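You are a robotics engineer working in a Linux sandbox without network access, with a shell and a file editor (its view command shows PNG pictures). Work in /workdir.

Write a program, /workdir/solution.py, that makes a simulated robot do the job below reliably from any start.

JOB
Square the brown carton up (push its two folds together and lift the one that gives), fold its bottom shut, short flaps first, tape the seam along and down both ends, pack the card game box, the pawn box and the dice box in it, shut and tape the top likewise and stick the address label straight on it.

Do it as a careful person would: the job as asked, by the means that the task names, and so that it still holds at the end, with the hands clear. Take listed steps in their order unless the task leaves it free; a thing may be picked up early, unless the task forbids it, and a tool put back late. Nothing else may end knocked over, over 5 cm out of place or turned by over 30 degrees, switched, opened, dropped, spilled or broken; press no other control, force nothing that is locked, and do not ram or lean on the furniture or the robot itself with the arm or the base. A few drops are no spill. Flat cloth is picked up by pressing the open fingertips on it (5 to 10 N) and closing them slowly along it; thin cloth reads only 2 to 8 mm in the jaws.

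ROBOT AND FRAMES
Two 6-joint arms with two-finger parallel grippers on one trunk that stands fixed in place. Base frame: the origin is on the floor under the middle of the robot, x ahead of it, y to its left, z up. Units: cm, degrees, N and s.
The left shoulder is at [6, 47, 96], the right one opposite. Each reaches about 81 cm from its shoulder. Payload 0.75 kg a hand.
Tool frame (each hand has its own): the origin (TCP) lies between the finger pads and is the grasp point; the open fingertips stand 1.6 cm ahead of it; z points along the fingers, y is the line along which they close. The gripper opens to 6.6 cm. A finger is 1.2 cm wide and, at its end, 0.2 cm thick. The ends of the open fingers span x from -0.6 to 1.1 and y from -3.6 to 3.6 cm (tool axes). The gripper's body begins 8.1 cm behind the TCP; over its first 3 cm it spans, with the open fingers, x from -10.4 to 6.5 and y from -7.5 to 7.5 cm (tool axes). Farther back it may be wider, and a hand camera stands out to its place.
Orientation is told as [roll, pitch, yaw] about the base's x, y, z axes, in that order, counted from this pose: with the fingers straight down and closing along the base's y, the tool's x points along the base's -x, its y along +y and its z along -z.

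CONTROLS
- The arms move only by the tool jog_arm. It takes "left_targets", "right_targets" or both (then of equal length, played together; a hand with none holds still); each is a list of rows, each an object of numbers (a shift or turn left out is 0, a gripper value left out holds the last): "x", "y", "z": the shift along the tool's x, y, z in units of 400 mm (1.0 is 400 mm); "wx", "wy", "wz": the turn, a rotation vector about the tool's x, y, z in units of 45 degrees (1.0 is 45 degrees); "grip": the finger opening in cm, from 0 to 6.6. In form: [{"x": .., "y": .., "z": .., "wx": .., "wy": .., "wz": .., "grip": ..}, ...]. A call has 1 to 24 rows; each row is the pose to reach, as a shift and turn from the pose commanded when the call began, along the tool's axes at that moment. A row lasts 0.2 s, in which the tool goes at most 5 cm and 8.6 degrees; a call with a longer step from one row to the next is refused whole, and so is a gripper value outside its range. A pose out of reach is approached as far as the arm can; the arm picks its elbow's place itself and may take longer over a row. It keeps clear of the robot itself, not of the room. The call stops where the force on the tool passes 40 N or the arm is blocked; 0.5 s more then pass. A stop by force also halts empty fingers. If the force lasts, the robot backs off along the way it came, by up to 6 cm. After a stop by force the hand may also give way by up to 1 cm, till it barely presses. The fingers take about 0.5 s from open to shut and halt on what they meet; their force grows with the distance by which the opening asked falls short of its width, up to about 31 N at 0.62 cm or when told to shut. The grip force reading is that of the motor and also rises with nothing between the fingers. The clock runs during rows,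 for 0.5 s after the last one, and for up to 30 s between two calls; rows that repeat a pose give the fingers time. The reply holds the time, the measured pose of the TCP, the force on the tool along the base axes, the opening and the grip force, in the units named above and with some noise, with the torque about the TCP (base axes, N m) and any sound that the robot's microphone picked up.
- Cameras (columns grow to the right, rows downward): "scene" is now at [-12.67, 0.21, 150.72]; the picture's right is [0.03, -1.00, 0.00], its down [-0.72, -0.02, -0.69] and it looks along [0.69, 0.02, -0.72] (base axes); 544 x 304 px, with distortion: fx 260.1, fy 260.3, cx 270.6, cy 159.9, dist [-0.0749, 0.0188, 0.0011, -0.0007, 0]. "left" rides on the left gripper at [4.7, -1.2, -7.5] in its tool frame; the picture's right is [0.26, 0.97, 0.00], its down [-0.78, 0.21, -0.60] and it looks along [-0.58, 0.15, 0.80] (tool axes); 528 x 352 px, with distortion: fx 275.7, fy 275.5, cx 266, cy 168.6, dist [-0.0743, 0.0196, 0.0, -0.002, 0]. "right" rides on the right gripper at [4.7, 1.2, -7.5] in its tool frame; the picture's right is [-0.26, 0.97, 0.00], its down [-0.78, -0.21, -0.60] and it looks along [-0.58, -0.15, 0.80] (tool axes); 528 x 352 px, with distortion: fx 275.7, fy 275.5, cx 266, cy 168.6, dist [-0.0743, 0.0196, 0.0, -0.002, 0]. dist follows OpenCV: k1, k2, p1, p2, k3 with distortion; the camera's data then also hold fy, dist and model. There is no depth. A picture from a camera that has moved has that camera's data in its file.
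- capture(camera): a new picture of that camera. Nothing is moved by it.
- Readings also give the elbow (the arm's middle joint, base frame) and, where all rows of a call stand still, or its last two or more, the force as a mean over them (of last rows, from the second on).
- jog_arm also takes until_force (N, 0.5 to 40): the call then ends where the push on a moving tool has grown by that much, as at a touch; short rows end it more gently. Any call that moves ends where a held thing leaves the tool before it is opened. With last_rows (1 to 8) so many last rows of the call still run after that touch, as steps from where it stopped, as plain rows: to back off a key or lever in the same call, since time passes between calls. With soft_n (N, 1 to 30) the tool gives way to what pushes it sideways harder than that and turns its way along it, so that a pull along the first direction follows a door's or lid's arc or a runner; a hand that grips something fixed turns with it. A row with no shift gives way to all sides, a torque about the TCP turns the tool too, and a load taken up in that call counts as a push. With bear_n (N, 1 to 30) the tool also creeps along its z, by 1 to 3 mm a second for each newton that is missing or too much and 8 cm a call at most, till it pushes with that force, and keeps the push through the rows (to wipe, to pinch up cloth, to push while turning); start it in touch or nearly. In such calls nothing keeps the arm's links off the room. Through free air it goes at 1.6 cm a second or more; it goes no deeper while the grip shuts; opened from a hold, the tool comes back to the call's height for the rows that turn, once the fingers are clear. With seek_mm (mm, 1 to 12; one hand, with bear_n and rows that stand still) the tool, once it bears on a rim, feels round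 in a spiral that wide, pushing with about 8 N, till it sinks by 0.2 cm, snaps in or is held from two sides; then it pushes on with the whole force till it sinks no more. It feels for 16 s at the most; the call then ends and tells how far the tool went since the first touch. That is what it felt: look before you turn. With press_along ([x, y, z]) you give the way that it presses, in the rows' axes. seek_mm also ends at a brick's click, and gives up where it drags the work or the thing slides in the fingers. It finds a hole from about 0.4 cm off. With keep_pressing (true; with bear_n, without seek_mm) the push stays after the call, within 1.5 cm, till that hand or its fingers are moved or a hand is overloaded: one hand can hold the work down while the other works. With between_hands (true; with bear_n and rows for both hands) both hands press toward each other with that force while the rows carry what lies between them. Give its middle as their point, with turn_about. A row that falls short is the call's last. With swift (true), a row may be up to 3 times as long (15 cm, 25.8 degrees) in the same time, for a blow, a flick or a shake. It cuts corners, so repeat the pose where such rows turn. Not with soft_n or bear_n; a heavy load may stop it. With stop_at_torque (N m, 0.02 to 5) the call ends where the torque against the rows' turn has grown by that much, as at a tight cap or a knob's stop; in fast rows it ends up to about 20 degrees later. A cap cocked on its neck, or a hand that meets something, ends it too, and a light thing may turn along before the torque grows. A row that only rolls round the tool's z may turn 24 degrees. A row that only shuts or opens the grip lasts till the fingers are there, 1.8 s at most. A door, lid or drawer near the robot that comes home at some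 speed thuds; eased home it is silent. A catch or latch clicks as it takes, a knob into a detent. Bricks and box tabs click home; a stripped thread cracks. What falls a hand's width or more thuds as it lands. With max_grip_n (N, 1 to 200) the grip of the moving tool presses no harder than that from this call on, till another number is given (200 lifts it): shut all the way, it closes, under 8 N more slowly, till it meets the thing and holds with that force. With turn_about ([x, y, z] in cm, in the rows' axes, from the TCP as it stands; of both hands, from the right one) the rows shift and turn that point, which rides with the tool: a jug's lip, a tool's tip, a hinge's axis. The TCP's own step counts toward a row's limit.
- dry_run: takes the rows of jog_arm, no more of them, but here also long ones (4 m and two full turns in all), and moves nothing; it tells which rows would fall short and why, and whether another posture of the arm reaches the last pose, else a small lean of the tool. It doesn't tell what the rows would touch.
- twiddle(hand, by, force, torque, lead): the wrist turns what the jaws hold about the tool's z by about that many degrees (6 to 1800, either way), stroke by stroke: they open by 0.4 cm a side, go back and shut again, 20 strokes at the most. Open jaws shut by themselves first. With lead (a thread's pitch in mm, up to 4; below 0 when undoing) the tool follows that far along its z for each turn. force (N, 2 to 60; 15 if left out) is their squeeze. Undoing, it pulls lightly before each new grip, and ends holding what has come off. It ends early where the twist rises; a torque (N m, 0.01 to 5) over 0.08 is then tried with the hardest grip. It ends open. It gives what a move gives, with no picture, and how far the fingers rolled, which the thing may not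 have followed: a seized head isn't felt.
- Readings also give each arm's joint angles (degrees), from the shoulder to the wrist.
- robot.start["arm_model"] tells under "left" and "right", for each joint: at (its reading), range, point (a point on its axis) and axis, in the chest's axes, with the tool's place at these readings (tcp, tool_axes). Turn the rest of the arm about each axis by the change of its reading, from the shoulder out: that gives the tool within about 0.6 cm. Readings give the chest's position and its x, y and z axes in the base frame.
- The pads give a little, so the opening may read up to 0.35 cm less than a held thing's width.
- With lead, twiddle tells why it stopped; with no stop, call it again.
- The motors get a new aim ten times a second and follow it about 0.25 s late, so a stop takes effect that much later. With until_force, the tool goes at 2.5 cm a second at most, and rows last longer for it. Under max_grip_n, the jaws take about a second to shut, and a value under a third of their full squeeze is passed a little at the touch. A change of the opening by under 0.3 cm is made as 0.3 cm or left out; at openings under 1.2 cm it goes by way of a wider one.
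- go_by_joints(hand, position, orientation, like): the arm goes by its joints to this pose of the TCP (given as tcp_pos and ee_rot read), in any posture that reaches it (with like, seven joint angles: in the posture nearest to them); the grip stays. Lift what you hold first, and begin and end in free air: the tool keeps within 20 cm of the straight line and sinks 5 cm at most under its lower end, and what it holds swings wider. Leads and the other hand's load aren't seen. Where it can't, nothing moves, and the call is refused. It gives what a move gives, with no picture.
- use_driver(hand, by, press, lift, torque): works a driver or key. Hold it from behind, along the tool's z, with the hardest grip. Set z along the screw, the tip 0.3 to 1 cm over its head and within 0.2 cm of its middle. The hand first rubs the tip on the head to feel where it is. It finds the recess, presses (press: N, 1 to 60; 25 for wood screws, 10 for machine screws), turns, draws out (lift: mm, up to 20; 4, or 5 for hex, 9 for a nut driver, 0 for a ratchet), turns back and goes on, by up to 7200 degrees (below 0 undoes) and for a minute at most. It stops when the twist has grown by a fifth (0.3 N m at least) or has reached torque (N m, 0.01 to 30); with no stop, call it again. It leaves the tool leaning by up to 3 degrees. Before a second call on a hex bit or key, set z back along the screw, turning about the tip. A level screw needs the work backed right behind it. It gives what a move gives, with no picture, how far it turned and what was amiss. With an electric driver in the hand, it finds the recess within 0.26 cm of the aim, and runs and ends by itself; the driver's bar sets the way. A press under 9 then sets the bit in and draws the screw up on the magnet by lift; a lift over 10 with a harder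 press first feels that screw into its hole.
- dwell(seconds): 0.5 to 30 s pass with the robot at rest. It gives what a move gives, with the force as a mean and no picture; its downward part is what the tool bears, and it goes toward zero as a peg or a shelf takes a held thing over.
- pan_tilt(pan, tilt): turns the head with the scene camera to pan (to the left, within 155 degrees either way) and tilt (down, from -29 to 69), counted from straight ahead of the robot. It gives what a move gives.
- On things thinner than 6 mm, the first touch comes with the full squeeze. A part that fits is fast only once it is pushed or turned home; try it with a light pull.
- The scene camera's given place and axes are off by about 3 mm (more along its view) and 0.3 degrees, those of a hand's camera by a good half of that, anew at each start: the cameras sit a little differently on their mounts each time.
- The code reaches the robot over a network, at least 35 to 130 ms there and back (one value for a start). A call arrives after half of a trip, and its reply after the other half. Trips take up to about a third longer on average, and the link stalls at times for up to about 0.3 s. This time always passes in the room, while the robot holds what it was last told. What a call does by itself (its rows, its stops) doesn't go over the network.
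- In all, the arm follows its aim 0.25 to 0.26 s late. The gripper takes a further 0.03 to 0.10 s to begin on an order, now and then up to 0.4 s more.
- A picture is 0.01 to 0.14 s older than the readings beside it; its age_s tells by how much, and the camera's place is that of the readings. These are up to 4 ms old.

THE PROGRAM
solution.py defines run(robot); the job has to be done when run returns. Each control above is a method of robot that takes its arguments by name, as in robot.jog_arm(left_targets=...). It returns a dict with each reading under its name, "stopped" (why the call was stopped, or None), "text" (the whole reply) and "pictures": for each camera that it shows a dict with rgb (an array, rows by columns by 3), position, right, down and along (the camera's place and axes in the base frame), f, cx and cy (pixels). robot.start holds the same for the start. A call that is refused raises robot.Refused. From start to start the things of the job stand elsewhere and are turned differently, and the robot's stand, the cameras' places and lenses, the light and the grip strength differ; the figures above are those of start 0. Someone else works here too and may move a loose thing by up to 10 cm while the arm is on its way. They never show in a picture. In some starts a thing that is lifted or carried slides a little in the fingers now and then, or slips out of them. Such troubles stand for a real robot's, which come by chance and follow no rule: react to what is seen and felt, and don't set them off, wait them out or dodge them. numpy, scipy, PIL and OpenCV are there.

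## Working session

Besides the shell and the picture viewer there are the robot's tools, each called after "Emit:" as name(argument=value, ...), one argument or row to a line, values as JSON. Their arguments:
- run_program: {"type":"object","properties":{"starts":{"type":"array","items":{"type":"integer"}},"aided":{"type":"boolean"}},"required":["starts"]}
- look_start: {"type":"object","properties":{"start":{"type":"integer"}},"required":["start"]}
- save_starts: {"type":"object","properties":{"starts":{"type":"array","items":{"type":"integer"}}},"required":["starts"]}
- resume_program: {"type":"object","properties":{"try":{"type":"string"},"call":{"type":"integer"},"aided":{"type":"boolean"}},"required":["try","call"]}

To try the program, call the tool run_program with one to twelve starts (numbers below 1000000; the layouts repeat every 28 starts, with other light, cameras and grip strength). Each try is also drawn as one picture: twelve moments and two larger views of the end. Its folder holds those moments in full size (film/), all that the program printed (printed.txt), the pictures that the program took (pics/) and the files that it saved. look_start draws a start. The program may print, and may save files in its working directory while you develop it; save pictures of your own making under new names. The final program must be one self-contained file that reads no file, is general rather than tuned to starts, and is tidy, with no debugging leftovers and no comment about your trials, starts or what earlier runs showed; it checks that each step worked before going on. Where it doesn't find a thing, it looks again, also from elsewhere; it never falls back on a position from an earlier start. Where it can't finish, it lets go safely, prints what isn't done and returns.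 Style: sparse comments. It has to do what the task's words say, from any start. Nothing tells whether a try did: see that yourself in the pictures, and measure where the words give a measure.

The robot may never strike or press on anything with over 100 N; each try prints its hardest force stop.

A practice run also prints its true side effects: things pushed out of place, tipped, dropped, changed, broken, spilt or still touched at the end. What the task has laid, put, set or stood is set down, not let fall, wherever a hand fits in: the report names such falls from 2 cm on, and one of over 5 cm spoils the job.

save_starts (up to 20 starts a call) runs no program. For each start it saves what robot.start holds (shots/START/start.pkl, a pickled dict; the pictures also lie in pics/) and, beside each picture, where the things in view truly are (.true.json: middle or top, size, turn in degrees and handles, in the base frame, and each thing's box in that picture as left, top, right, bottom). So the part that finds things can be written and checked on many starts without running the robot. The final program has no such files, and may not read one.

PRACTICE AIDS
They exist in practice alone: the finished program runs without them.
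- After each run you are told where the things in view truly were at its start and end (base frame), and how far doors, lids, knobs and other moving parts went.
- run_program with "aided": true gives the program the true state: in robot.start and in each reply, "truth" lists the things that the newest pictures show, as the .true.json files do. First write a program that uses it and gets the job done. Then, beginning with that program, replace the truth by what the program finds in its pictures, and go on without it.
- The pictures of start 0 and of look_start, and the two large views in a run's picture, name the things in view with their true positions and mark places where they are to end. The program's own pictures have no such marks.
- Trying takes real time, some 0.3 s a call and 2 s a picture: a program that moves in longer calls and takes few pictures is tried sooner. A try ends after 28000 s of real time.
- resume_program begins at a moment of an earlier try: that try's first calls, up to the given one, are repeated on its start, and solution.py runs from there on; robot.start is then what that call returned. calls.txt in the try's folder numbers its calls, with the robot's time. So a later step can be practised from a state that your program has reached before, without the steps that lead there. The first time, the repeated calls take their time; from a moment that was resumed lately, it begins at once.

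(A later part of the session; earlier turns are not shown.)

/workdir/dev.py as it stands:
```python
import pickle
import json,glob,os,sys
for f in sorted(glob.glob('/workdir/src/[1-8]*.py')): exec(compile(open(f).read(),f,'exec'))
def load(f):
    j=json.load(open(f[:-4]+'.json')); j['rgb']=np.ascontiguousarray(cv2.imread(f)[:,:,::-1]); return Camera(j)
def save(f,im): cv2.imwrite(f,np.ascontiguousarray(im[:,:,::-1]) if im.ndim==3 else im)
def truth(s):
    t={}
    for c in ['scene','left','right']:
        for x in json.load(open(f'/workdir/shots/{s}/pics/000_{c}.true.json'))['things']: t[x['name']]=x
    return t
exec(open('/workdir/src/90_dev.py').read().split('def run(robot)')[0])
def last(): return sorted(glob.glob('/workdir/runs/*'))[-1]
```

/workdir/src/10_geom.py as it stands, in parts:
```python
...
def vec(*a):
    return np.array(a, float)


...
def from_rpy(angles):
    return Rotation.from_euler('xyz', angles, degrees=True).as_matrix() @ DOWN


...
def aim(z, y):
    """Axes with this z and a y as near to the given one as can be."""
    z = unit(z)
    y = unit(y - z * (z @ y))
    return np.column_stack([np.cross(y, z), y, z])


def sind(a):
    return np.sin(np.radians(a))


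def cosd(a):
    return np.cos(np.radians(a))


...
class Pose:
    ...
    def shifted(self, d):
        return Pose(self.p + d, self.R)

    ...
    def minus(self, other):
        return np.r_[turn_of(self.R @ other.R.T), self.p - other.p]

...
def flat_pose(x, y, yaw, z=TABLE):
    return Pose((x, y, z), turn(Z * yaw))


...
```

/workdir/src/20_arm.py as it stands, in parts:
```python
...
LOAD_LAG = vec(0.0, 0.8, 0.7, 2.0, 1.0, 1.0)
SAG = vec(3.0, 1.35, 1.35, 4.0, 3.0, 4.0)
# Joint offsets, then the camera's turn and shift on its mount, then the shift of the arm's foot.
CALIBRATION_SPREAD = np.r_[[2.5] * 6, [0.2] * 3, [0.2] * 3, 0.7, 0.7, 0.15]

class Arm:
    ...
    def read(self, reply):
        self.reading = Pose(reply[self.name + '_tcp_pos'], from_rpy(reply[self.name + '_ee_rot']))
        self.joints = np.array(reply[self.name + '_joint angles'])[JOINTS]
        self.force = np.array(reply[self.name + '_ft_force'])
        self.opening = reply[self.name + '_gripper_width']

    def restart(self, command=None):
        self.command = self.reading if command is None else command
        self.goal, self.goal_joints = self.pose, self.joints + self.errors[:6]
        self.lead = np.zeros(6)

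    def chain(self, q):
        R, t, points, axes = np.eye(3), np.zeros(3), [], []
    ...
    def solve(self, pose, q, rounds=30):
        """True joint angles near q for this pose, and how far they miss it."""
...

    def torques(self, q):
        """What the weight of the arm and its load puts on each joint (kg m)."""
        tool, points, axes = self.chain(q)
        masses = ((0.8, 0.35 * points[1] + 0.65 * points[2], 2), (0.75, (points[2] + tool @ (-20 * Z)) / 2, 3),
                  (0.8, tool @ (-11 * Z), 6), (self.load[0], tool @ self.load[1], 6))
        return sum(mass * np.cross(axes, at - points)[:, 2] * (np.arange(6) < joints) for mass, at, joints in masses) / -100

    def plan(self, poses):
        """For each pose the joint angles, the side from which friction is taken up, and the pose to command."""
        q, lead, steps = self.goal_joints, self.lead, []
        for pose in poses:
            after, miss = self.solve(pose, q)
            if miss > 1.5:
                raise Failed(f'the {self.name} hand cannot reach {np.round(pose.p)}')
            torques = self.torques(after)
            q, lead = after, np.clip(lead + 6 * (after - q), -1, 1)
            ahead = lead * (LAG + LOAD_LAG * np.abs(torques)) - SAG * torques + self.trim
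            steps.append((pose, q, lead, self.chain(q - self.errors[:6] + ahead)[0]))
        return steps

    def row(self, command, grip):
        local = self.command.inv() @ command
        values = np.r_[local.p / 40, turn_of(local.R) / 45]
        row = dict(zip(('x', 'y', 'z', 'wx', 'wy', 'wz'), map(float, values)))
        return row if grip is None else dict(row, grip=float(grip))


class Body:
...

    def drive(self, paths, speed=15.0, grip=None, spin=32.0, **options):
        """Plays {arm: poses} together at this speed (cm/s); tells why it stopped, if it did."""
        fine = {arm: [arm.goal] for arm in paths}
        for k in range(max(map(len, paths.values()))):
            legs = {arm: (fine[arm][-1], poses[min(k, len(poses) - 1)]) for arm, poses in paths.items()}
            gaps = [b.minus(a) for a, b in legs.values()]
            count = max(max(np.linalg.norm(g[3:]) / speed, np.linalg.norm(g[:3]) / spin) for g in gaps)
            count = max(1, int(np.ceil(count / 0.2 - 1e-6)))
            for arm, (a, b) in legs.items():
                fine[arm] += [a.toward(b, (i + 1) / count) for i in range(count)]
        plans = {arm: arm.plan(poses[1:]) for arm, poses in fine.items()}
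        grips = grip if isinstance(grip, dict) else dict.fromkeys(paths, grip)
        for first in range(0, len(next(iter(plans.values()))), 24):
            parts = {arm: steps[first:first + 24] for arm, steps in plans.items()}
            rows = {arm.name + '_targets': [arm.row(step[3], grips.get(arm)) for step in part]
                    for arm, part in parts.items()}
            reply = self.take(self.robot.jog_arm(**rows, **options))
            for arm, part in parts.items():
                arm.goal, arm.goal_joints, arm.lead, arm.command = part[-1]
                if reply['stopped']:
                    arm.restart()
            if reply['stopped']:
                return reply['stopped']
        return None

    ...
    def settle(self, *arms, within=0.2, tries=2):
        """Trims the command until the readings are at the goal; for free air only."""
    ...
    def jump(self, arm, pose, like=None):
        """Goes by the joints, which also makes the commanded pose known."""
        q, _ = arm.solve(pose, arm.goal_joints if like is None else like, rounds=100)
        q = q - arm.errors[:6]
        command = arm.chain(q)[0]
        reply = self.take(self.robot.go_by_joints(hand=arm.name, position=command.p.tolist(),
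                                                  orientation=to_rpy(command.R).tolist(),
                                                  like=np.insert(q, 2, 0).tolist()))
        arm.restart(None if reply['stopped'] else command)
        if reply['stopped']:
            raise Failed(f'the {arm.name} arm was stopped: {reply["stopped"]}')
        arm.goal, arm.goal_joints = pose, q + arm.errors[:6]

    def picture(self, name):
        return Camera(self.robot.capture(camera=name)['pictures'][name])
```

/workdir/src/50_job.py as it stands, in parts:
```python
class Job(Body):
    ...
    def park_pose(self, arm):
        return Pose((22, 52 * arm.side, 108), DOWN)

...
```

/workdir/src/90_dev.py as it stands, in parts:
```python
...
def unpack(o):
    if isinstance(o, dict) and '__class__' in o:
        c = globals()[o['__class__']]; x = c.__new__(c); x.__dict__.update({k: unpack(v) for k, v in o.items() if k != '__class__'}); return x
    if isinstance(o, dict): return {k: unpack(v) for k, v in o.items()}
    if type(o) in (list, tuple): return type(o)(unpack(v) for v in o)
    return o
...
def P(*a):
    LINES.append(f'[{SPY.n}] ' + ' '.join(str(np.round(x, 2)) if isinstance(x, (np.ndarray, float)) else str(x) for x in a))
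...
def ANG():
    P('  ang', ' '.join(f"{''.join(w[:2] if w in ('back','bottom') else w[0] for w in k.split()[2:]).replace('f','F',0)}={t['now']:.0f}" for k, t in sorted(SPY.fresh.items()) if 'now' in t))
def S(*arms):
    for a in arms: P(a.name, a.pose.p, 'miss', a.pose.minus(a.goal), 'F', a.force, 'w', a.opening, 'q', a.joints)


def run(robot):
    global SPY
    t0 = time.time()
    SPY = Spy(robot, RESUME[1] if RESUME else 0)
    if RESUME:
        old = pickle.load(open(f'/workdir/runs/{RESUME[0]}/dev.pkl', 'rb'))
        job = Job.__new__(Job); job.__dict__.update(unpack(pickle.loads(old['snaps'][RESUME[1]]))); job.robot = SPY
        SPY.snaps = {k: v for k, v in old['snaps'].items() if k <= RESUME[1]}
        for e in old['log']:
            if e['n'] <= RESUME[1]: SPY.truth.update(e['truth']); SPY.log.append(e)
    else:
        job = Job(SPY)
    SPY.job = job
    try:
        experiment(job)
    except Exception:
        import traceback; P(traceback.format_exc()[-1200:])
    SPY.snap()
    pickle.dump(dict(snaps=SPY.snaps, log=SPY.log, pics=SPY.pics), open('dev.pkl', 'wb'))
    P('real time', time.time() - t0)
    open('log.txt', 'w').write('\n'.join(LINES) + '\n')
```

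View /workdir/tmp/m.png

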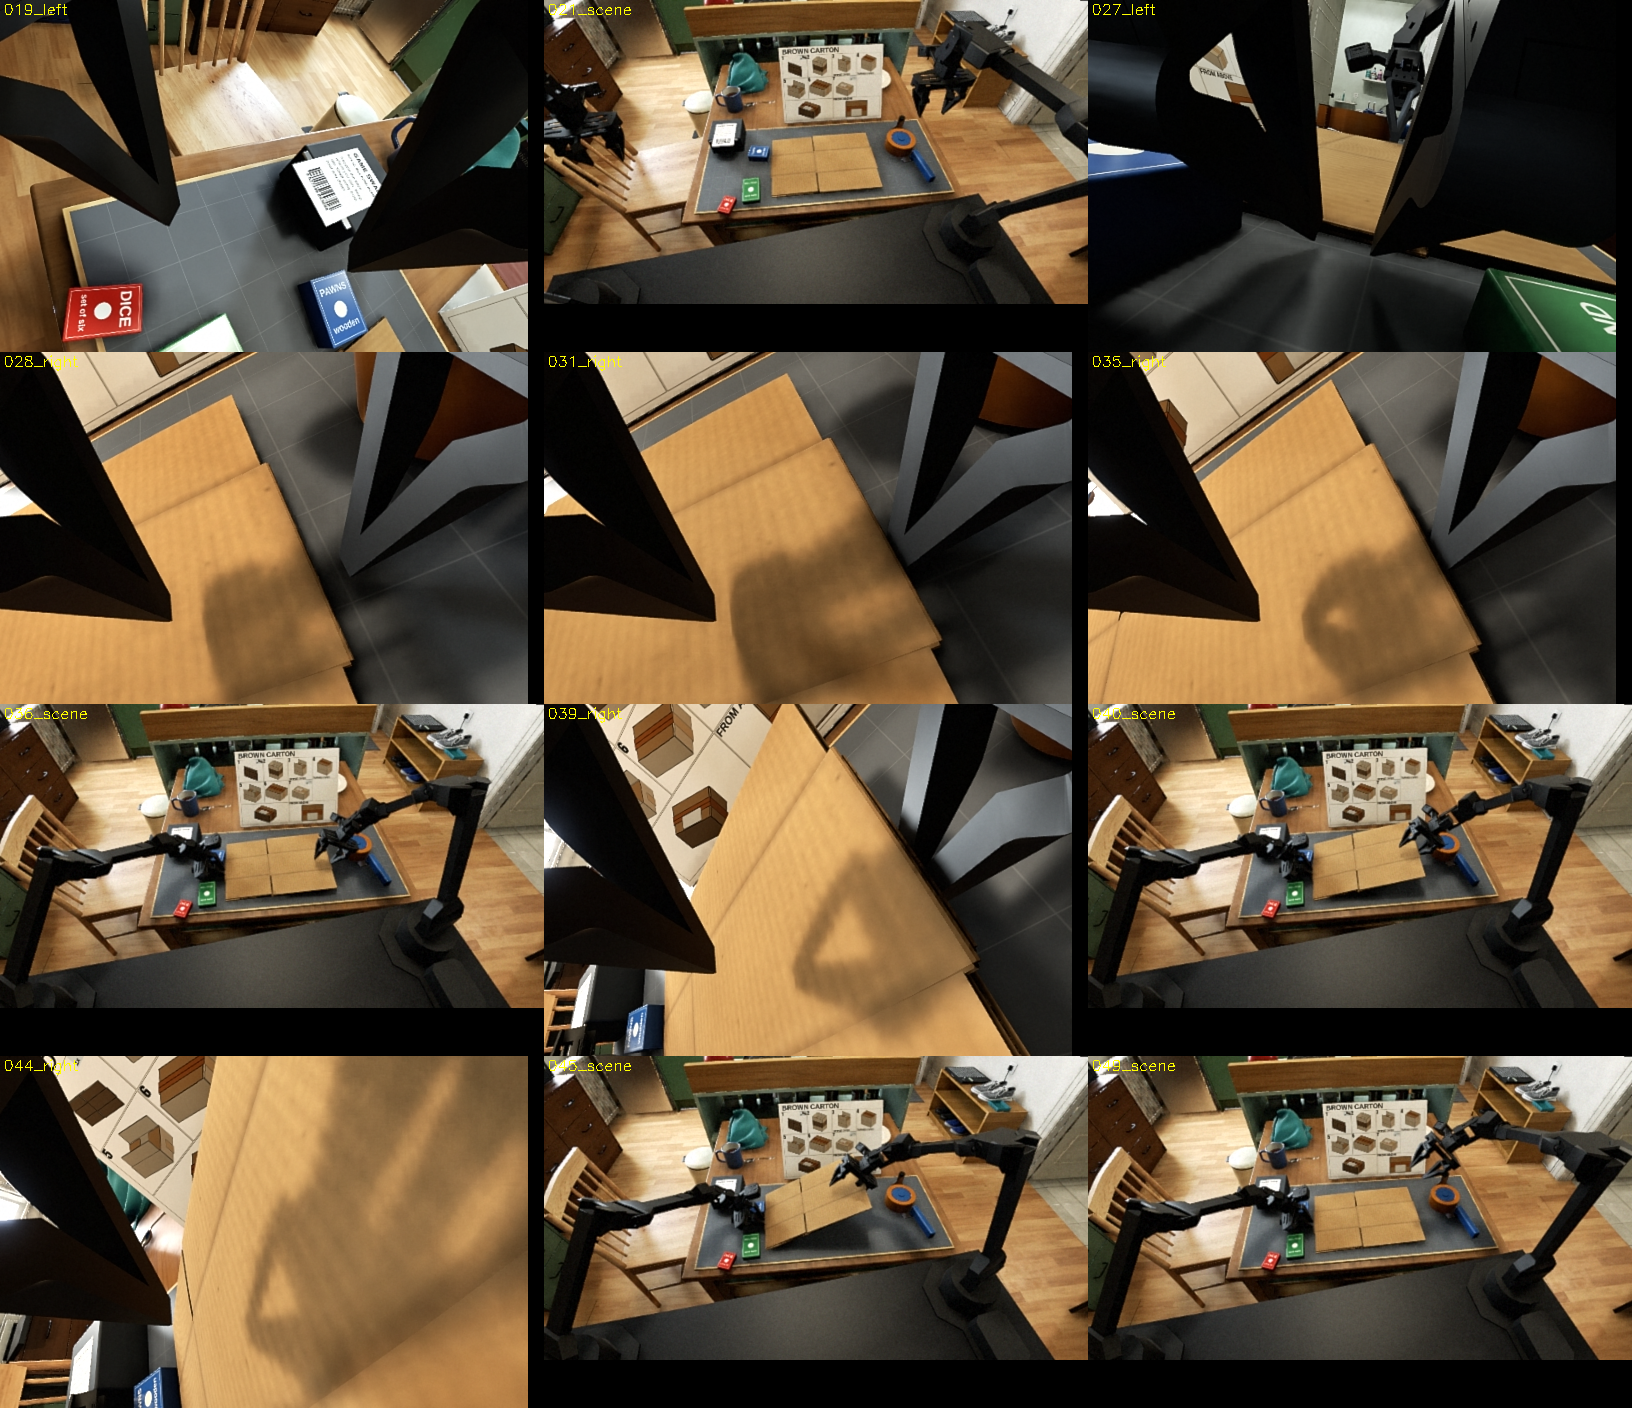

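```bash
cd /workdir && cat >> src/10_geom.py <<'E'


def tip(p, R, at=(0, 0, 1.6)):
    """The tool pose that puts the fingertips, or another point of the tool, at p."""
    return Pose(np.asarray(p, float) - R @ np.asarray(at, float), R)
E
cat > exp/a.py <<'E'
def experiment(j):
    L, R = j.left, j.right
    for a in (L, R): a.load = (0.0, np.zeros(3)); a.lead *= 0
    j.drive({L: [j.park_pose(L).shifted(vec(10, -15, 0))], R: [j.park_pose(R).shifted(vec(10, 10, 0))]})
    j.picture('scene')
    C = flat_pose(46.4 + .39, -9.3 + .15, j.board.yaw)
    RL, RR = from_rpy((-30, 0, 0)), from_rpy((30, 0, 0))
    l = lambda d, h: C @ tip((-1.0, 11 - d, h), RL, (0, -0.2, 1.6))
    r = lambda d, h: C @ tip((-1.0, -27 + d, h), RR, (0, 0.2, 1.6))
    j.drive({L: [l(-1, 8)], R: [r(-1, 8)]}, grip=0)
    j.drive({L: [l(-1, 0.6)], R: [r(-1, 1.0)]}, speed=8); j.settle(L, R); S(L, R)
    j.drive({L: [l(-1, 0.3)], R: [r(-1, 0.95)]}, speed=3); S(L, R)
    j.picture('left'); j.picture('right')
    for d in (0, 0.5, 1, 1.5, 2, 2.5, 3, 3.5):
        j.drive({L: [l(d, 0.25)], R: [r(d, 0.95)]}, speed=3); S(L, R); ANG()
        if d in (0.5, 2): j.picture('left'); j.picture('right')
    j.picture('scene')
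E
./mk exp/a.py 007_start0 14
```

```text
(no output)
```

Emit:
resume_program(
  try="runs/007_start0",
  call=14,
  aided=true,
)

```text
start 0: the program ran to its end; ended at 37 s after 22 calls; force stops 0; side effects: parcel board is still touched; swap carton is still touched; swap gun is still touched; picture: runs/012_start0/film.png
truly, at the start (base frame, cm): card game box middle [38.0, 9.3, 77.0], turned -94.0 degrees; brown carton inside top [42.0, -8.8, 84.2], turned -97.0 degrees; pawn box middle [53.7, 5.5, 77.4], turned -16.0 degrees; dice box middle [33.9, 17.3, 76.9], turned -115.0 degrees; address label middle [60.5, 16.8, 83.4], turned -97.0 degrees; brown carton front bottom flap middle [37.4, -8.3, 76.1], turned to 0.0 degrees (shut 90.0, open 0.0); brown carton left bottom flap middle [38.1, -5.3, 76.7], turned to 0.0 degrees (shut 90.0, open 0.0); brown carton back bottom flap middle [35.6, -24.2, 77.0], turned to 0.0 degrees (shut 90.0, open 0.0); brown carton left wall middle [46.8, -6.3, 76.7], turned to 2.0 degrees (shut 90.0, open 0.0); brown carton back wall middle [44.6, -25.2, 77.0], turned to 178.0 degrees (shut 90.0, open 0.0); packing board middle [47.5, -17.5, 75.4], turned -97.0 degrees; label feeder middle [63.1, 16.5, 79.6], turned -97.0 degrees; brown carton left top flap middle [55.5, -7.3, 76.7], turned to 0.0 degrees (shut 90.0, open 0.0); brown carton front top flap middle [55.5, -10.4, 76.1], turned to 0.0 degrees (shut 90.0, open 0.0); brown carton back top flap middle [53.7, -26.2, 77.0], turned to 0.0 degrees (shut 90.0, open 0.0)
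truly, at the end (base frame, cm): brown carton middle [46.2, -12.3, 76.2], turned -95.0 degrees; card game box middle [38.0, 9.3, 77.0], turned -94.0 degrees; brown carton inside top [41.7, -12.0, 84.4], turned -95.0 degrees; pawn box middle [53.7, 5.5, 77.4], turned -16.0 degrees; dice box middle [33.9, 17.3, 76.9], turned -115.0 degrees; address label middle [60.5, 16.8, 83.4], turned -97.0 degrees; brown carton back wall middle [44.8, -28.2, 77.0], turned to 178.0 degrees (shut 90.0, open 0.0); brown carton left wall middle [46.5, -9.3, 76.9], turned to 2.0 degrees (shut 90.0, open 0.0); blue tape gun middle [44.9, -46.1, 78.8], turned 4.0 degrees; brown carton back bottom flap middle [35.7, -27.4, 77.0], turned to 0.0 degrees (shut 90.0, open 0.0); brown carton back top flap middle [53.9, -29.0, 77.0], turned to 0.0 degrees (shut 90.0, open 0.0); brown carton left bottom flap middle [37.8, -8.5, 76.9], turned to 0.0 degrees (shut 90.0, open 0.0); brown carton left top flap middle [55.2, -10.0, 77.0], turned to 0.0 degrees (shut 90.0, open 0.0); brown carton front bottom flap middle [37.1, -11.5, 76.2], turned to 0.0 degrees (shut 90.0, open 0.0); packing board middle [47.5, -17.5, 75.4], turned -96.0 degrees; label feeder middle [63.1, 16.5, 79.6], turned -97.0 degrees
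truly, parts that move: brown carton front bottom flap turns from 90 (shut) to 0 (open) degrees: 0 at the start, 0 to 0 on the way, 0 at the end; brown carton left bottom flap turns from 90 (shut) to 0 (open) degrees: 0 at the start, 0 to 0 on the way, 0 at the end; brown carton back bottom flap turns from 90 (shut) to 0 (open) degrees: 0 at the start, 0 to 0 on the way, 0 at the end; brown carton left wall turns from 90 (shut) to 0 (open) degrees: 2 at the start, 2 to 2 on the way, 2 at the end; brown carton back wall turns from 90 (shut) to 0 (open) degrees: 178 at the start, 178 to 178 on the way, 178 at the end; brown carton left top flap turns from 90 (shut) to 0 (open) degrees: 0 at the start, 0 to 0 on the way, 0 at the end; brown carton front top flap turns from 90 (shut) to 0 (open) degrees: 0 at the start, 0 to 0 on the way, 0 at the end; brown carton back top flap turns from 90 (shut) to 0 (open) degrees: 0 at the start, 0 to 0 on the way, 0 at the end
```

```bash
cd /workdir && ./lg | cut -c1-110 && ./see 3 1 7
```

```text
runs/012_start0
[20] left [47.25  3.9  77.76] miss [ 0.01  0.26  0.04 -0.    0.04 -0.02] F [-5.5  3.6  1.5] w 0.0 q [39.8 53.1
[20] right [ 42.89 -37.82  78.68] miss [ 0.27 -0.4  -1.5   0.34  0.01  0.5 ] F [-7.9  0.6 35. ] w 0.0 q [ -1.4
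[21] left [47.27  3.87 77.65] miss [-0.21  0.17 -0.15  0.02  0.01  0.17] F [-6.4  5.5  1.8] w 0.0 q [39.8 53.3
[21] right [ 42.91 -37.82  78.67] miss [ 0.25 -0.5  -1.6   0.36  0.01  0.53] F [-10.2  -0.1  37.1] w 0.0 q [ -
[24] left [47.25  2.83 77.44] miss [-0.01  0.12 -0.12  0.11 -0.03  0.01] F [-6.   5.5  1.7] w 0.0 q [40.7 54.9
[24] right [ 43.21 -37.73  78.59] miss [-0.18 -0.97 -1.5   0.55 -0.89  0.45] F [-10.2  -4.4  28. ] w 0.0 q [ -
[24]   ang babof=0 batf=0 baw=178 fbof=0 lbof=0 ltf=0 lw=2 rbof=-0 rw=2
[25] left [47.41  2.69 77.36] miss [-0.01  0.14  0.06  0.32  0.33 -0.08] F [-7.5  5.7  1.9] w 0.0 q [40.7 55.4
[25] right [ 43.6  -37.37  78.61] miss [-0.21 -1.47 -1.1   0.89 -1.04  0.47] F [-8.5 -4.9 25.5] w 0.0 q [ -0.4
[25]   ang babof=0 batf=0 baw=178 fbof=0 lbof=0 ltf=0 lw=2 rbof=-0 rw=2
[28] left [47.45  2.38 77.35] miss [ 0.2   0.24  0.12  0.43  0.51 -0.09] F [-7.4  8.9  3.8] w 0.0 q [41.  55.9
[28] right [ 43.76 -37.26  78.58] miss [-0.32 -1.56 -1.31  0.99 -1.42  0.45] F [-9.3 -6.5 27.5] w 0.0 q [ -0.2
[28]   ang babof=0 batf=0 baw=178 fbof=0 lbof=0 ltf=0 lw=2 rw=2
[29] left [47.69  2.02 77.36] miss [ 0.09  0.19  0.37  0.72  0.65 -0.08] F [-6.1  7.8  2.4] w 0.0 q [41.1 56.7
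[29] right [ 43.95 -36.75  78.57] miss [-0.34 -1.96 -0.91  1.13 -1.41  0.44] F [-5.4 -6.7 23.8] w 0.0 q [  0.6
[29]   ang babof=0 batf=0 baw=178 fbof=0 lbof=0 ltf=0 lw=2 rw=2
[30] left [47.77  1.6  77.36] miss [ 0.08  0.12  0.43  0.85  0.73 -0.07] F [-6.9  7.9  2.2] w 0.0 q [41.4 57.5
[30] right [ 44.07 -36.42  78.58] miss [-0.36 -2.16 -0.91  1.19 -1.57  0.44] F [-5.2 -7.2 23. ] w 0.0 q [  1.2
[30]   ang babof=0 batf=0 baw=178 fbof=0 lbof=0 ltf=0 lw=2 rw=2
[33] left [47.02  0.43 77.41] miss [-0.02 -0.02 -0.09  0.16  0.05 -0.02] F [-5.7  4.8  0.6] w 0.0 q [42.8 57.9
[33] right [ 44.16 -35.64  78.58] miss [-0.35 -2.37 -0.31  1.22 -1.29  0.44] F [-3.5 -5.2 23.9] w 0.0 q [  2.4
[33]   ang babof=0 batf=0 baw=178 fbof=0 lbof=0 ltf=0 lw=2 rtf=-0 rw=2
[34] left [47.12  0.12 77.38] miss [ 0.3   0.09  0.26  0.32  0.24 -0.06] F [-6.5  6.5  3.1] w 0.0 q [43.  58.8
[34] right [ 44.27 -35.53  78.55] miss [-0.45 -2.36 -0.82  1.27 -1.68  0.42] F [-3.9 -8.4 23.1] w 0.0 q [  2.6
[34]   ang babof=0 batf=0 baw=178 fbof=0 lbof=0 ltf=0 lw=2 rtf=-0 rw=2
[35] left [47.22 -0.2  77.36] miss [ 0.4   0.2   0.3   0.47  0.42 -0.08] F [-8.2 10.3  4.3] w 0.0 q [43.2 59.6
[35] right [ 44.28 -35.11  78.54] miss [-0.44 -2.37 -0.72  1.23 -1.76  0.41] F [-4.9 -9.2 22.1] w 0.0 q [  3.3
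[35]   ang babof=0 batf=0 baw=178 fbof=0 lbof=0 ltf=0 lw=2 rtf=-0 rw=2
[36] real time 33.56
```

View /workdir/tmp/m.png

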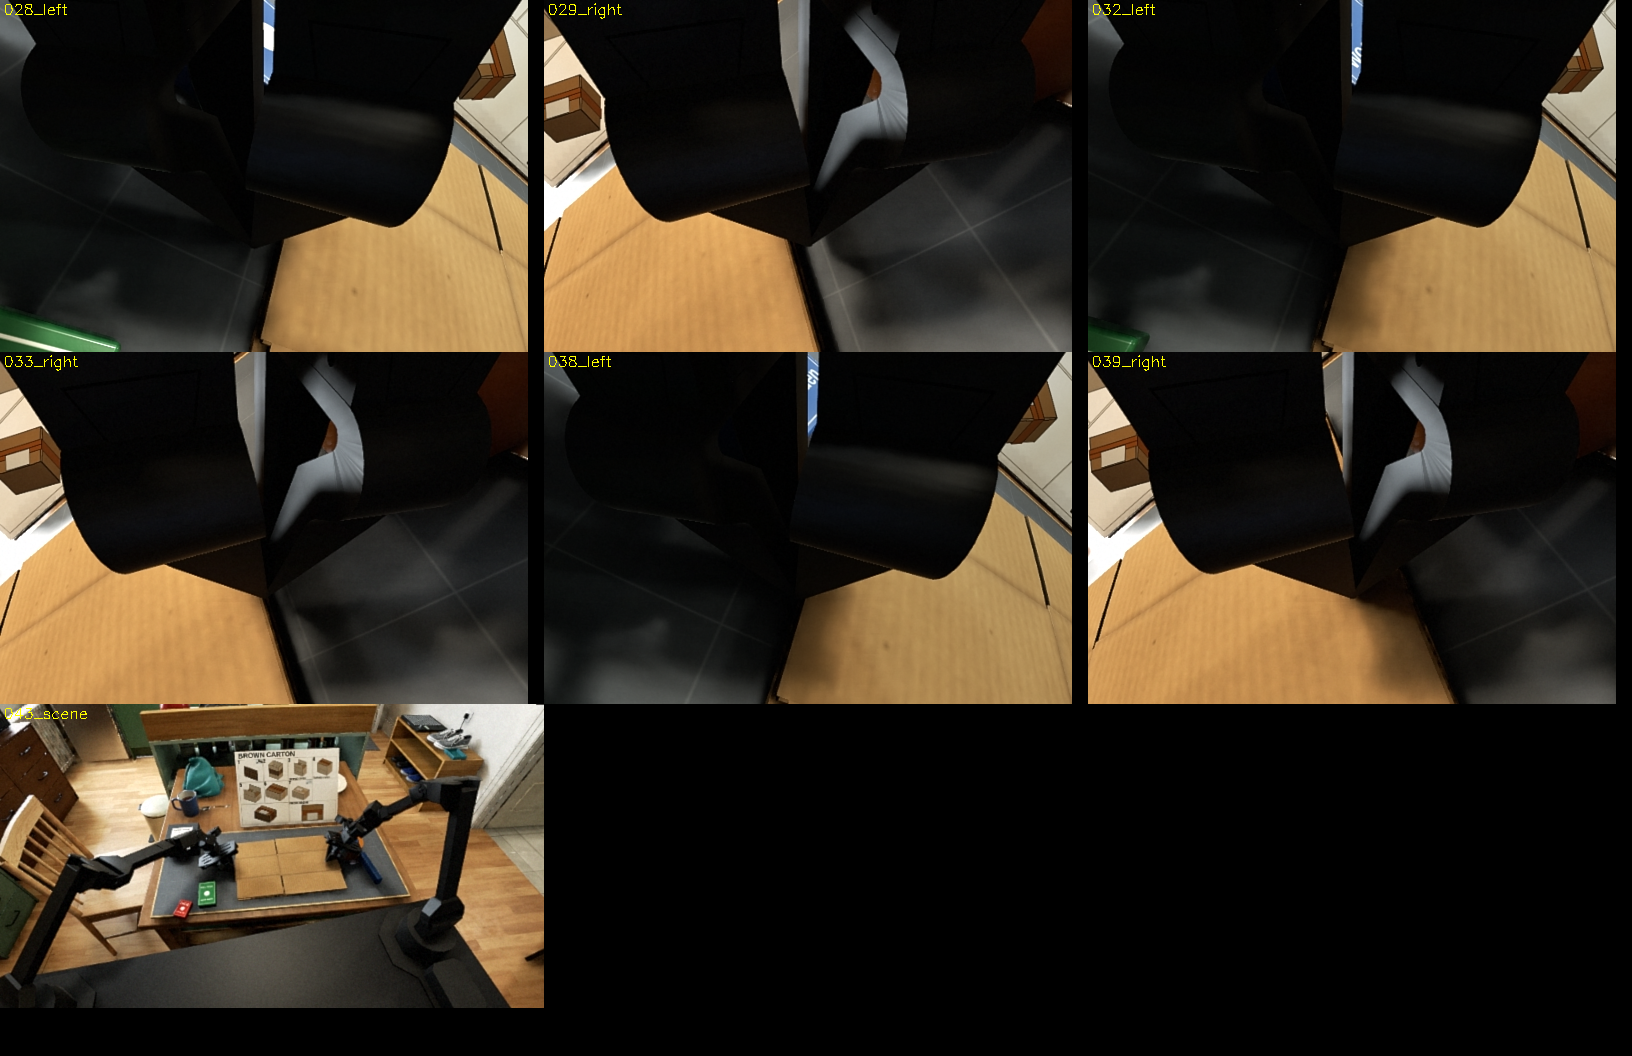

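```bash
cd /workdir && cat > tmp/fr.py <<'E'
exec(open('dev.py').read())
rows=[]
for r in ('011_start0','012_start0','010_start0','009_start0'):
  d=pickle.load(open(f'runs/{r}/dev.pkl','rb'))
  for e in d['log']:
    n=e['n']
    if n<15 or n not in d['snaps'] or e['call'] not in('jog_arm','go_by_joints'): continue
    j=unpack(pickle.loads(d['snaps'][n]))
    for nm in ('left','right'):
        a=j[nm]; a.load=(0,np.zeros(3))
        qc,_=a.solve(a.command.shifted(a.errors[12:]),a.joints,100)
        qr,_=a.solve(a.reading.shifted(a.errors[12:]),a.joints,100)
        tool,pts,ax=a.chain(a.joints)
        tq=np.cross(ax,tool.p-pts)@a.force/100+ax@np.array(e[nm+'_torque'])
        rows.append(np.r_[qc-qr,tq,a.torques(a.joints)])
rows=np.array(rows)
import matplotlib; matplotlib.use('Agg'); import matplotlib.pyplot as plt
f,ax=plt.subplots(2,3,figsize=(12,7))
for k in range(6):
    A=np.c_[rows[:,k],rows[:,12+k],np.ones(len(rows))]
    c=np.linalg.lstsq(A,rows[:,6+k],rcond=None)[0]
    print(k,np.round(c,3),'Nm/rad',c[0]*57.3,'res',np.std(A@c-rows[:,6+k]), 'sag',c[1]/c[0])
    ax.flat[k].scatter(rows[:,k],rows[:,6+k]-rows[:,12+k]*c[1],s=6)
plt.savefig('tmp/m.png')
E
python3 tmp/fr.py
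```

```text
Traceback (most recent call last):
  File "/workdir/tmp/fr.py", line 17, in <module>
    import matplotlib; matplotlib.use('Agg'); import matplotlib.pyplot as plt
    ^^^^^^^^^^^^^^^^^
ModuleNotFoundError: No module named 'matplotlib'
```

```bash
cd /workdir && sed -i '/matplotlib/d;/plt\./d;/scatter/d' tmp/fr.py && cat >> tmp/fr.py <<'E'
for k in range(6):
    o=np.argsort(rows[:,k]); idx=o[np.r_[0:4,len(o)//4,len(o)//2,3*len(o)//4,-4:0]]
    print(k,[(float(round(rows[i,k],2)),float(round(rows[i,6+k],2))) for i in idx])
E
python3 tmp/fr.py
```

```text
0 [-0.94  0.    0.04] Nm/rad -53.8410824186143 res 0.46196636257527374 sag -0.0
1 [-2.38 -1.13 -1.28] Nm/rad -136.22465652386649 res 1.4708901006587565 sag 0.4738215974936751
2 [-1.65  1.74 -1.23] Nm/rad -94.67280267365675 res 0.8531449565009945 sag -1.0556899676881737
3 [-0.35  5.18  0.03] Nm/rad -20.170455186227684 res 0.21245374957304292 sag -14.715451013077411
4 [-0.87 18.33  0.22] Nm/rad -50.03165788910023 res 0.6423132930602129 sag -20.996686231942952
5 [  -0.1  -842.99   -0.  ] Nm/rad -5.916864906971689 res 0.056946205120620805 sag 8163.661569366512
0 [(-0.55, -0.06), (-0.53, 0.25), (-0.49, 0.33), (-0.45, -0.1), (-0.12, 0.67), (0.07, -0.07), (0.26, 0.06), (2.61, -2.81), (2.68, -3.43), (2.74, -2.94), (5.37, -5.76)]
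1 [(-2.27, 1.72), (-2.2, 1.4), (-2.18, 1.06), (-2.13, 1.32), (-0.97, 0.88), (-0.52, 0.24), (-0.12, -2.77), (1.37, -8.17), (1.62, -8.7), (1.65, -11.66), (1.75, -12.03)]
2 [(-1.56, 1.5), (-1.53, 2.11), (-1.4, 1.07), (-1.38, 1.36), (-0.86, 0.41), (-0.58, 0.28), (-0.17, 0.25), (0.32, -1.02), (0.36, -0.51), (0.41, -3.04), (0.63, -0.99)]
3 [(-0.41, 0.01), (-0.39, 0.11), (-0.37, -0.21), (-0.33, 0.09), (-0.09, -0.13), (0.08, -0.22), (0.33, 0.06), (0.75, -0.32), (0.76, -0.82), (0.8, -0.26), (0.85, -0.65)]
4 [(-0.52, 0.39), (-0.5, 2.13), (-0.49, 0.81), (-0.49, -0.02), (-0.17, 0.18), (-0.01, 0.32), (0.13, -0.15), (0.7, -0.9), (0.87, -0.8), (0.95, -0.94), (0.98, -1.32)]
5 [(-3.12, 0.47), (-2.66, 0.47), (-2.65, 0.5), (-1.97, 0.3), (-0.31, 0.02), (0.05, 0.0), (0.29, -0.06), (0.69, -0.1), (0.73, -0.09), (0.96, -0.1), (2.25, -0.16)]
```

```bash
cd /workdir && python3 - <<'E'
import cv2,numpy as np
def g(f,box,s,gam=0.45):
    im=cv2.imread(f)[::-1,::-1]
    x0,y0,x1,y1=box
    im=cv2.resize(im[y0:y1,x0:x1],None,fx=s,fy=s,interpolation=cv2.INTER_CUBIC)
    return (255*(im/255.)**gam).astype(np.uint8)
a=g('runs/011_start0/pics/027_left.png',(200,170,528,320),4)
b=g('runs/011_start0/pics/039_right.png',(200,20,528,170),4,0.6)
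cv2.imwrite('tmp/m.png',np.vstack([a,b]))
E
```

```text
(no output)
```

View /workdir/tmp/m.png

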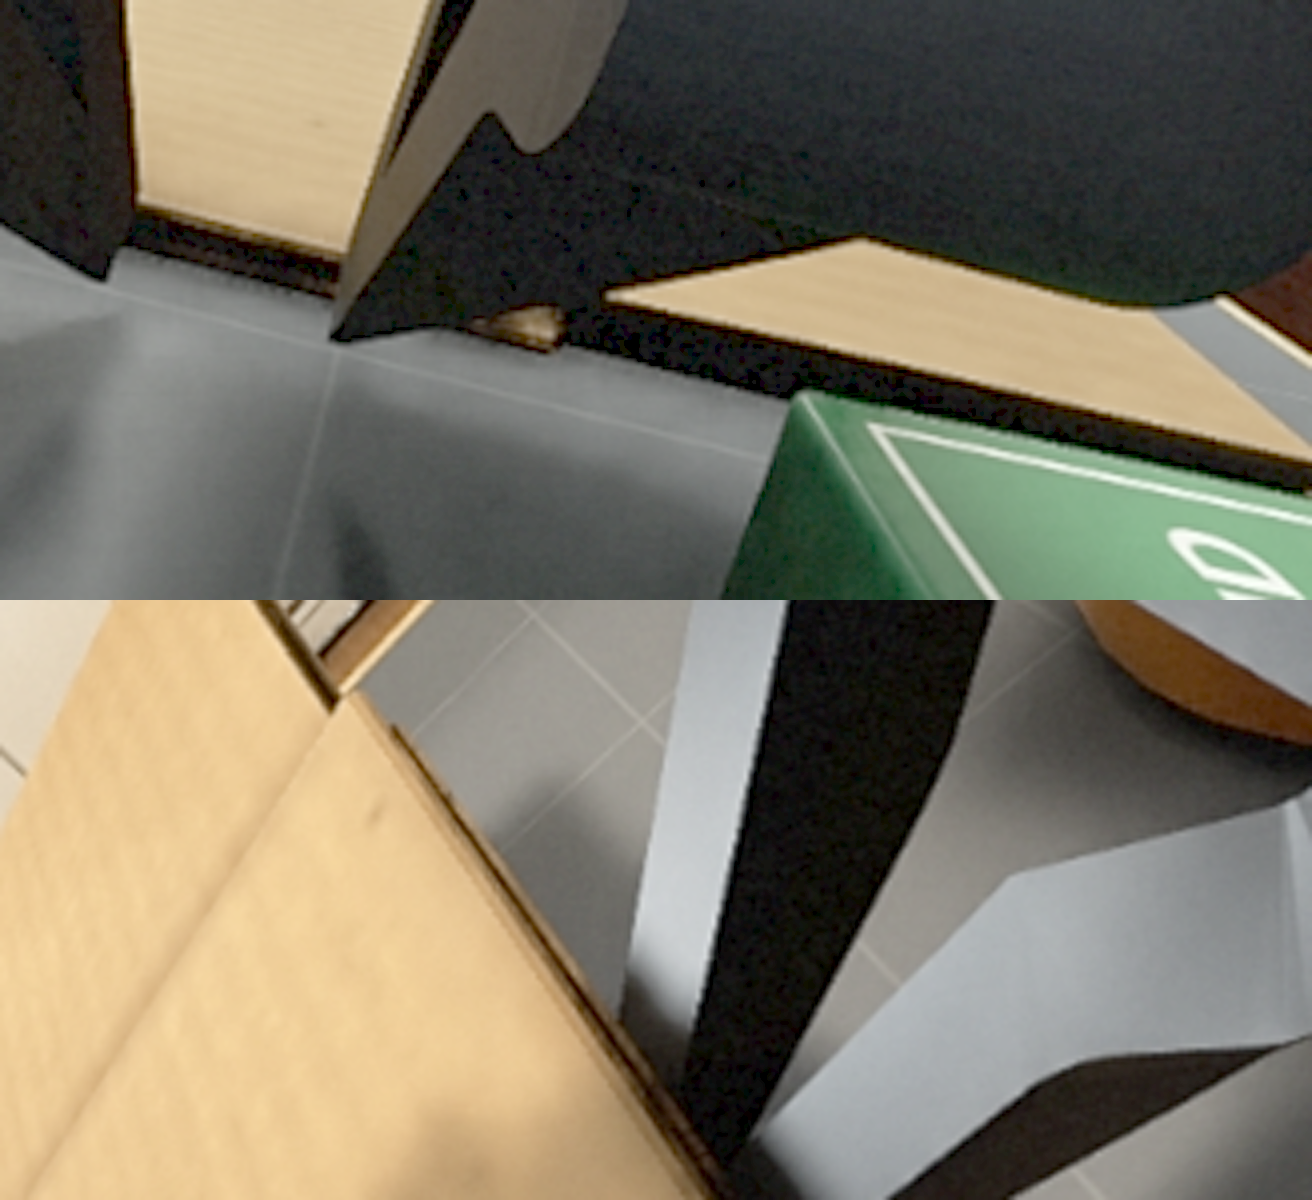

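```bash
cd /workdir && python3 - <<'E'
s=open('src/20_arm.py').read()
s=s.replace('''SAG = vec(3.0, 1.35, 1.35, 4.0, 3.0, 4.0)
''','''SAG = vec(3.0, 1.35, 1.35, 4.0, 3.0, 4.0)
STIFFNESS = vec(1.05, 4.6, 4.0, 0.6, 1.1, 0.18)  # N m per degree
''')
s=s.replace('''        self.lead = np.zeros(6)

''','''        self.lead, self.push = np.zeros(6), np.zeros(3)

''')
s=s.replace('''    def plan(self, poses):
        """For each pose the joint angles, the side from which friction is taken up, and the pose to command."""
        q, lead, steps = self.goal_joints, self.lead, []
        for pose in poses:
''','''    def plan(self, poses, pushes):
        """For each pose and push (N) the joint angles, the side of their friction, and the pose to command."""
        q, lead, steps = self.goal_joints, self.lead, []
        for pose, push in zip(poses, pushes):
''')
s=s.replace('''            steps.append((pose, q, lead, self.chain(q - self.errors[:6] + ahead)[0]))
''','''            ahead = ahead + self.levers(q) @ push / STIFFNESS
            steps.append((pose, push, q, lead, self.chain(q - self.errors[:6] + ahead)[0]))
''')
s=s.replace('''    def torques(self, q):''','''    def levers(self, q):
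        tool, points, axes = self.chain(q)
        return np.cross(axes, tool @ Z - points) / 100

    def torques(self, q):''')
s=s.replace("def drive(self, paths, speed=15.0, grip=None, spin=32.0, **options):","def drive(self, paths, speed=15.0, grip=None, push=None, spin=32.0, **options):")
s=s.replace('''        fine = {arm: [arm.goal] for arm in paths}
        for k in range(max(map(len, paths.values()))):
''','''        fine, ramp = {arm: [arm.goal] for arm in paths}, 0
        pushes = {arm: np.zeros(3) if push is None else push.get(arm, np.zeros(3)) for arm in paths}
        change = max(np.linalg.norm(pushes[arm] - arm.push) for arm in paths)
        for k in range(max(map(len, paths.values()))):
''')
s=s.replace('''            count = max(1, int(np.ceil(count / 0.2 - 1e-6)))
''','''            count = max(1, int(np.ceil(max(count / 0.2, 0 if k else change / 2.5) - 1e-6)))
            ramp = ramp or count
''')
s=s.replace('''        plans = {arm: arm.plan(poses[1:]) for arm, poses in fine.items()}
''','''        plans = {arm: arm.plan(poses[1:], [arm.push + (pushes[arm] - arm.push) * min(1, i / ramp)
                                           for i in range(1, len(poses))]) for arm, poses in fine.items()}
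''')
s=s.replace("arm.row(step[3], grips.get(arm))","arm.row(step[-1], grips.get(arm))")
s=s.replace("arm.goal, arm.goal_joints, arm.lead, arm.command = part[-1]","arm.goal, arm.push, arm.goal_joints, arm.lead, arm.command = part[-1]")
open('src/20_arm.py','w').write(s)
s=open('src/90_dev.py').read()
s=s.replace("        SPY.snaps = {k","""        for a in (job.left, job.right):
            for k, v in dict(load=(0.0, np.zeros(3)), push=np.zeros(3)).items(): a.__dict__.setdefault(k, v)
        SPY.snaps = {k""")
s=s.replace("""P(a.name, a.pose.p, 'miss', a.pose.minus(a.goal), 'F', a.force, 'w', a.opening, 'q', a.joints)""","""P(a.name[0], 'tip', np.round(a.pose @ (1.6 * Z), 1), 'miss', np.round(a.pose.minus(a.goal), 1), 'F', a.force, 'w', a.opening)""")
s=s.replace("""def S(*arms):""","""def Q(*arms):
    for a in arms: P(a.name, 'q', a.joints)
def S(*arms):""")
open('src/90_dev.py','w').write(s)
E
cat > exp/a.py <<'E'
def experiment(j):
    L, R = j.left, j.right
    j.drive({L: [j.park_pose(L).shifted(vec(10, -15, 0))], R: [j.park_pose(R).shifted(vec(10, 10, 0))]})
    j.picture('scene')
    C = flat_pose(46.4 + .39, -9.3 + .15, j.board.yaw)
    tl, tr = 22, 15
    RL, RR = aim(vec(0, -sind(tl), -cosd(tl)), X), aim(vec(0, sind(tr), -cosd(tr)), -X)
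    l = lambda d, h: C @ tip((-1.0, 11 - d, h), RL, (-0.55, 0, 1.6))
    r = lambda d, h: C @ tip((-1.0, -27 + d, h), RR, (-0.55, 0, 1.6))
    j.drive({L: [l(-1, 8)], R: [r(-1, 8)]}, grip=4)
    j.drive({L: [l(-1, 0.4)], R: [r(-1, 0.4)]}, speed=8); S(L, R)
    j.picture('left'); j.picture('right')
    u = C.R @ Y
    for f in (3, 8, 14, 20, 26, 32):
        j.drive({L: [l(0, 0.3)], R: [r(0, 0.4 + f / 50)]}, speed=3, push={L: -f * u, R: f * u}); S(L, R); ANG()
        if f in (8, 32): j.picture('left'); j.picture('right')
    j.picture('scene')
    for h in (2, 4):
        j.drive({L: [l(0, 0.3)], R: [r(0, h)]}, speed=3, push={L: -f * u, R: f * u}); S(L, R); ANG()
    j.picture('scene')
E
./mk exp/a.py 007_start0 14
```

```text
(no output)
```

Emit:
resume_program(
  try="runs/007_start0",
  call=14,
  aided=true,
)

```text
start 0: the program ran to its end; ended at 42 s after 20 calls; force stops 0; side effects: none; picture: runs/013_start0/film.png
truly, at the start (base frame, cm): card game box middle [38.0, 9.3, 77.0], turned -94.0 degrees; brown carton inside top [42.0, -8.8, 84.2], turned -97.0 degrees; pawn box middle [53.7, 5.5, 77.4], turned -16.0 degrees; dice box middle [33.9, 17.3, 76.9], turned -115.0 degrees; address label middle [60.5, 16.8, 83.4], turned -97.0 degrees; brown carton front bottom flap middle [37.4, -8.3, 76.1], turned to 0.0 degrees (shut 90.0, open 0.0); brown carton left bottom flap middle [38.1, -5.3, 76.7], turned to 0.0 degrees (shut 90.0, open 0.0); brown carton back bottom flap middle [35.6, -24.2, 77.0], turned to 0.0 degrees (shut 90.0, open 0.0); brown carton left wall middle [46.8, -6.3, 76.7], turned to 2.0 degrees (shut 90.0, open 0.0); brown carton back wall middle [44.6, -25.2, 77.0], turned to 178.0 degrees (shut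 90.0, open 0.0); packing board middle [47.5, -17.5, 75.4], turned -97.0 degrees; label feeder middle [63.1, 16.5, 79.6], turned -97.0 degrees; brown carton left top flap middle [55.5, -7.3, 76.7], turned to 0.0 degrees (shut 90.0, open 0.0); brown carton front top flap middle [55.5, -10.4, 76.1], turned to 0.0 degrees (shut 90.0, open 0.0); brown carton back top flap middle [53.7, -26.2, 77.0], turned to 0.0 degrees (shut 90.0, open 0.0)
truly, at the end (base frame, cm): brown carton middle [44.0, -15.2, 76.1], turned -85.0 degrees; card game box middle [38.0, 9.3, 77.0], turned -94.0 degrees; brown carton inside top [39.5, -15.6, 84.2], turned -85.0 degrees; pawn box middle [54.1, 5.4, 77.4], turned -13.0 degrees; dice box middle [33.9, 17.3, 76.9], turned -115.0 degrees; address label middle [60.5, 16.8, 83.4], turned -97.0 degrees; brown carton left bottom flap middle [35.0, -13.0, 76.7], turned to 0.0 degrees (shut 90.0, open 0.0); brown carton back wall middle [45.5, -31.1, 77.0], turned to 178.0 degrees (shut 90.0, open 0.0); brown carton back bottom flap middle [36.4, -32.0, 77.0], turned to 0.0 degrees (shut 90.0, open 0.0); brown carton front bottom flap middle [34.9, -16.0, 76.1], turned to 0.2 degrees (shut 90.0, open 0.0); brown carton left wall middle [43.7, -12.2, 76.7], turned to 2.0 degrees (shut 90.0, open 0.0); packing board middle [47.5, -17.5, 75.4], turned -97.0 degrees; brown carton back top flap middle [54.6, -30.3, 77.0], turned to 0.0 degrees (shut 90.0, open 0.0); brown carton left top flap middle [52.4, -11.4, 76.7], turned to 0.0 degrees (shut 90.0, open 0.0); blue tape gun middle [43.3, -48.8, 78.8], turned 3.0 degrees; carton leaflet middle [77.8, -28.3, 88.3], turned -97.0 degrees
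truly, parts that move: brown carton front bottom flap turns from 90 (shut) to 0 (open) degrees: 0 at the start, 0 to 0.3 on the way, 0.2 at the end; brown carton left bottom flap turns from 90 (shut) to 0 (open) degrees: 0 at the start, 0 to 0 on the way, 0 at the end; brown carton back bottom flap turns from 90 (shut) to 0 (open) degrees: 0 at the start, 0 to 0 on the way, 0 at the end; brown carton left wall turns from 90 (shut) to 0 (open) degrees: 2 at the start, 2 to 4.2 on the way, 2 at the end; brown carton back wall turns from 90 (shut) to 0 (open) degrees: 178 at the start, 175.8 to 178 on the way, 178 at the end; brown carton left top flap turns from 90 (shut) to 0 (open) degrees: 0 at the start, 0 to 0 on the way, 0 at the end; brown carton front top flap turns from 90 (shut) to 0 (open) degrees: 0 at the start, 0 to 0 on the way, 0 at the end; brown carton back top flap turns from 90 (shut) to 0 (open) degrees: 0 at the start, 0 to 0 on the way, 0 at the end
```

```bash
cd /workdir && ./lg | cut -c1-150 && ./see 3 1 8
```

```text
runs/013_start0
[18] l tip [47.1  3.4 76.3] miss [-0.  -0.1 -0.1 -0.1 -0.   0.2] F [-0.2  1.2  6.1] w 3.98
[18] r tip [ 42.6 -37.4  76.1] miss [ 0.   0.2  0.  -0.  -0.1 -0. ] F [ 0.6 -0.5  1.8] w 4.0
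[21] l tip [47.2  2.5 76.3] miss [-0.2 -0.1  0.4  0.1  0.1  0.3] F [-6.3 11.3  5.4] w 3.98
[21] r tip [ 42.6 -35.8  76.1] miss [ 0.1  0.3 -0.1 -0.1  0.6 -0.1] F [-3.8 -4.   2.3] w 4.0
[21]   ang babof=0 batf=0 baw=178 fbof=0 lbof=0 ltf=0 lw=2 rw=2
[22] l tip [47.2  2.4 76.3] miss [-0.2 -0.   0.2  0.1 -0.   0.3] F [-6.2 17.4  4. ] w 4.0
[22] r tip [ 42.6 -36.   76.2] miss [ 0.3  0.2 -0.1 -0.1  0.4 -0.2] F [ -2.5 -10.5   0. ] w 4.0
[22]   ang babof=0 batf=0 baw=178 fbof=0 lbof=0 ltf=0 lw=2 rw=2
[25] l tip [47.3  2.3 76.3] miss [-0.4 -0.2  0.2  0.2 -0.1  0.3] F [-5.9 26.1  5.3] w 4.0
[25] r tip [ 42.7 -36.   76.4] miss [ 0.5  0.  -0.1  0.   0.4 -0. ] F [  1.1 -18.   -3.7] w 4.0
[25]   ang babof=0 baw=178 fbof=0 lbof=0 ltf=0 lw=2 rbof=-0 rtf=0 rw=2
[26] STOPPED jog_arm stopped in row 3 (left hand): the arm was blocked (hand on something outside); the commanded pose is now the measured one
[26] l tip [47.3  2.3 76.3] miss [0. 0. 0. 0. 0. 0.] F [-3.4  2.9  2.9] w 4.0
[26] r tip [ 42.8 -36.   76.5] miss [0. 0. 0. 0. 0. 0.] F [ 1.3 -0.6  0.7] w 4.0
[26]   ang babof=0 baw=177 fbof=0 lbof=0 ltf=0 lw=3 rbof=0 rtf=0 rw=3
[27] STOPPED jog_arm stopped in row 10 (left hand): the arm was blocked (hand on something outside); the commanded pose is now the measured one
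[27] l tip [47.5  2.2 76.3] miss [0. 0. 0. 0. 0. 0.] F [-4.6  3.9  0.2] w 4.0
[27] r tip [ 42.9 -36.1  76.9] miss [0. 0. 0. 0. 0. 0.] F [ 0.9 -0.2  0.3] w 4.0
[27]   ang babof=0 baw=176 fbof=0 lbof=0 ltf=0 lw=4 rbof=0 rtf=0 rw=4
[28] STOPPED jog_arm stopped in row 9 (left hand): the arm was blocked (hand on something outside); the commanded pose is now the measured one
[28] l tip [47.6  2.2 76.4] miss [0. 0. 0. 0. 0. 0.] F [-2.8  2.4 -0.8] w 4.0
[28] r tip [ 42.8 -36.2  76.9] miss [0. 0. 0. 0. 0. 0.] F [ 0.2 -0.7  0.3] w 4.0
[28]   ang babof=0 baw=178 fbof=0 lbof=0 ltf=0 lw=2 rbof=0 rtf=-0 rw=2
[32] l tip [34.3 -8.9 77.9] miss [ -6.8   2.3 -10.2 -12.6 -11.2   1.9] F [ 3.2 -5.5 -1.9] w 4.0
[32] r tip [ 40.8 -28.2  79. ] miss [ 4.2 -0.1  5.8 -1.8  8.1  1.2] F [ 0.1 -0.4 -3.5] w 4.0
[32]   ang babof=0 batf=0 baw=178 fbof=0 lbof=0 lw=2 rbof=0 rtf=-0 rw=2
[33] l tip [34.3 -8.9 77.9] miss [ -6.8   2.3 -10.2 -12.6 -11.2   1.9] F [ 3.1 -5.2 -2.9] w 4.0
[33] r tip [ 41.1 -27.8  81.3] miss [ 5.2 -0.2  5.6 -1.6  8.5  1.5] F [ 0.3  1.  -3.1] w 4.0
[33]   ang babof=0 batf=0 baw=178 fbof=0 lbof=0 lw=2 rbof=0 rtf=-0 rw=2
[34] real time 44.63
```

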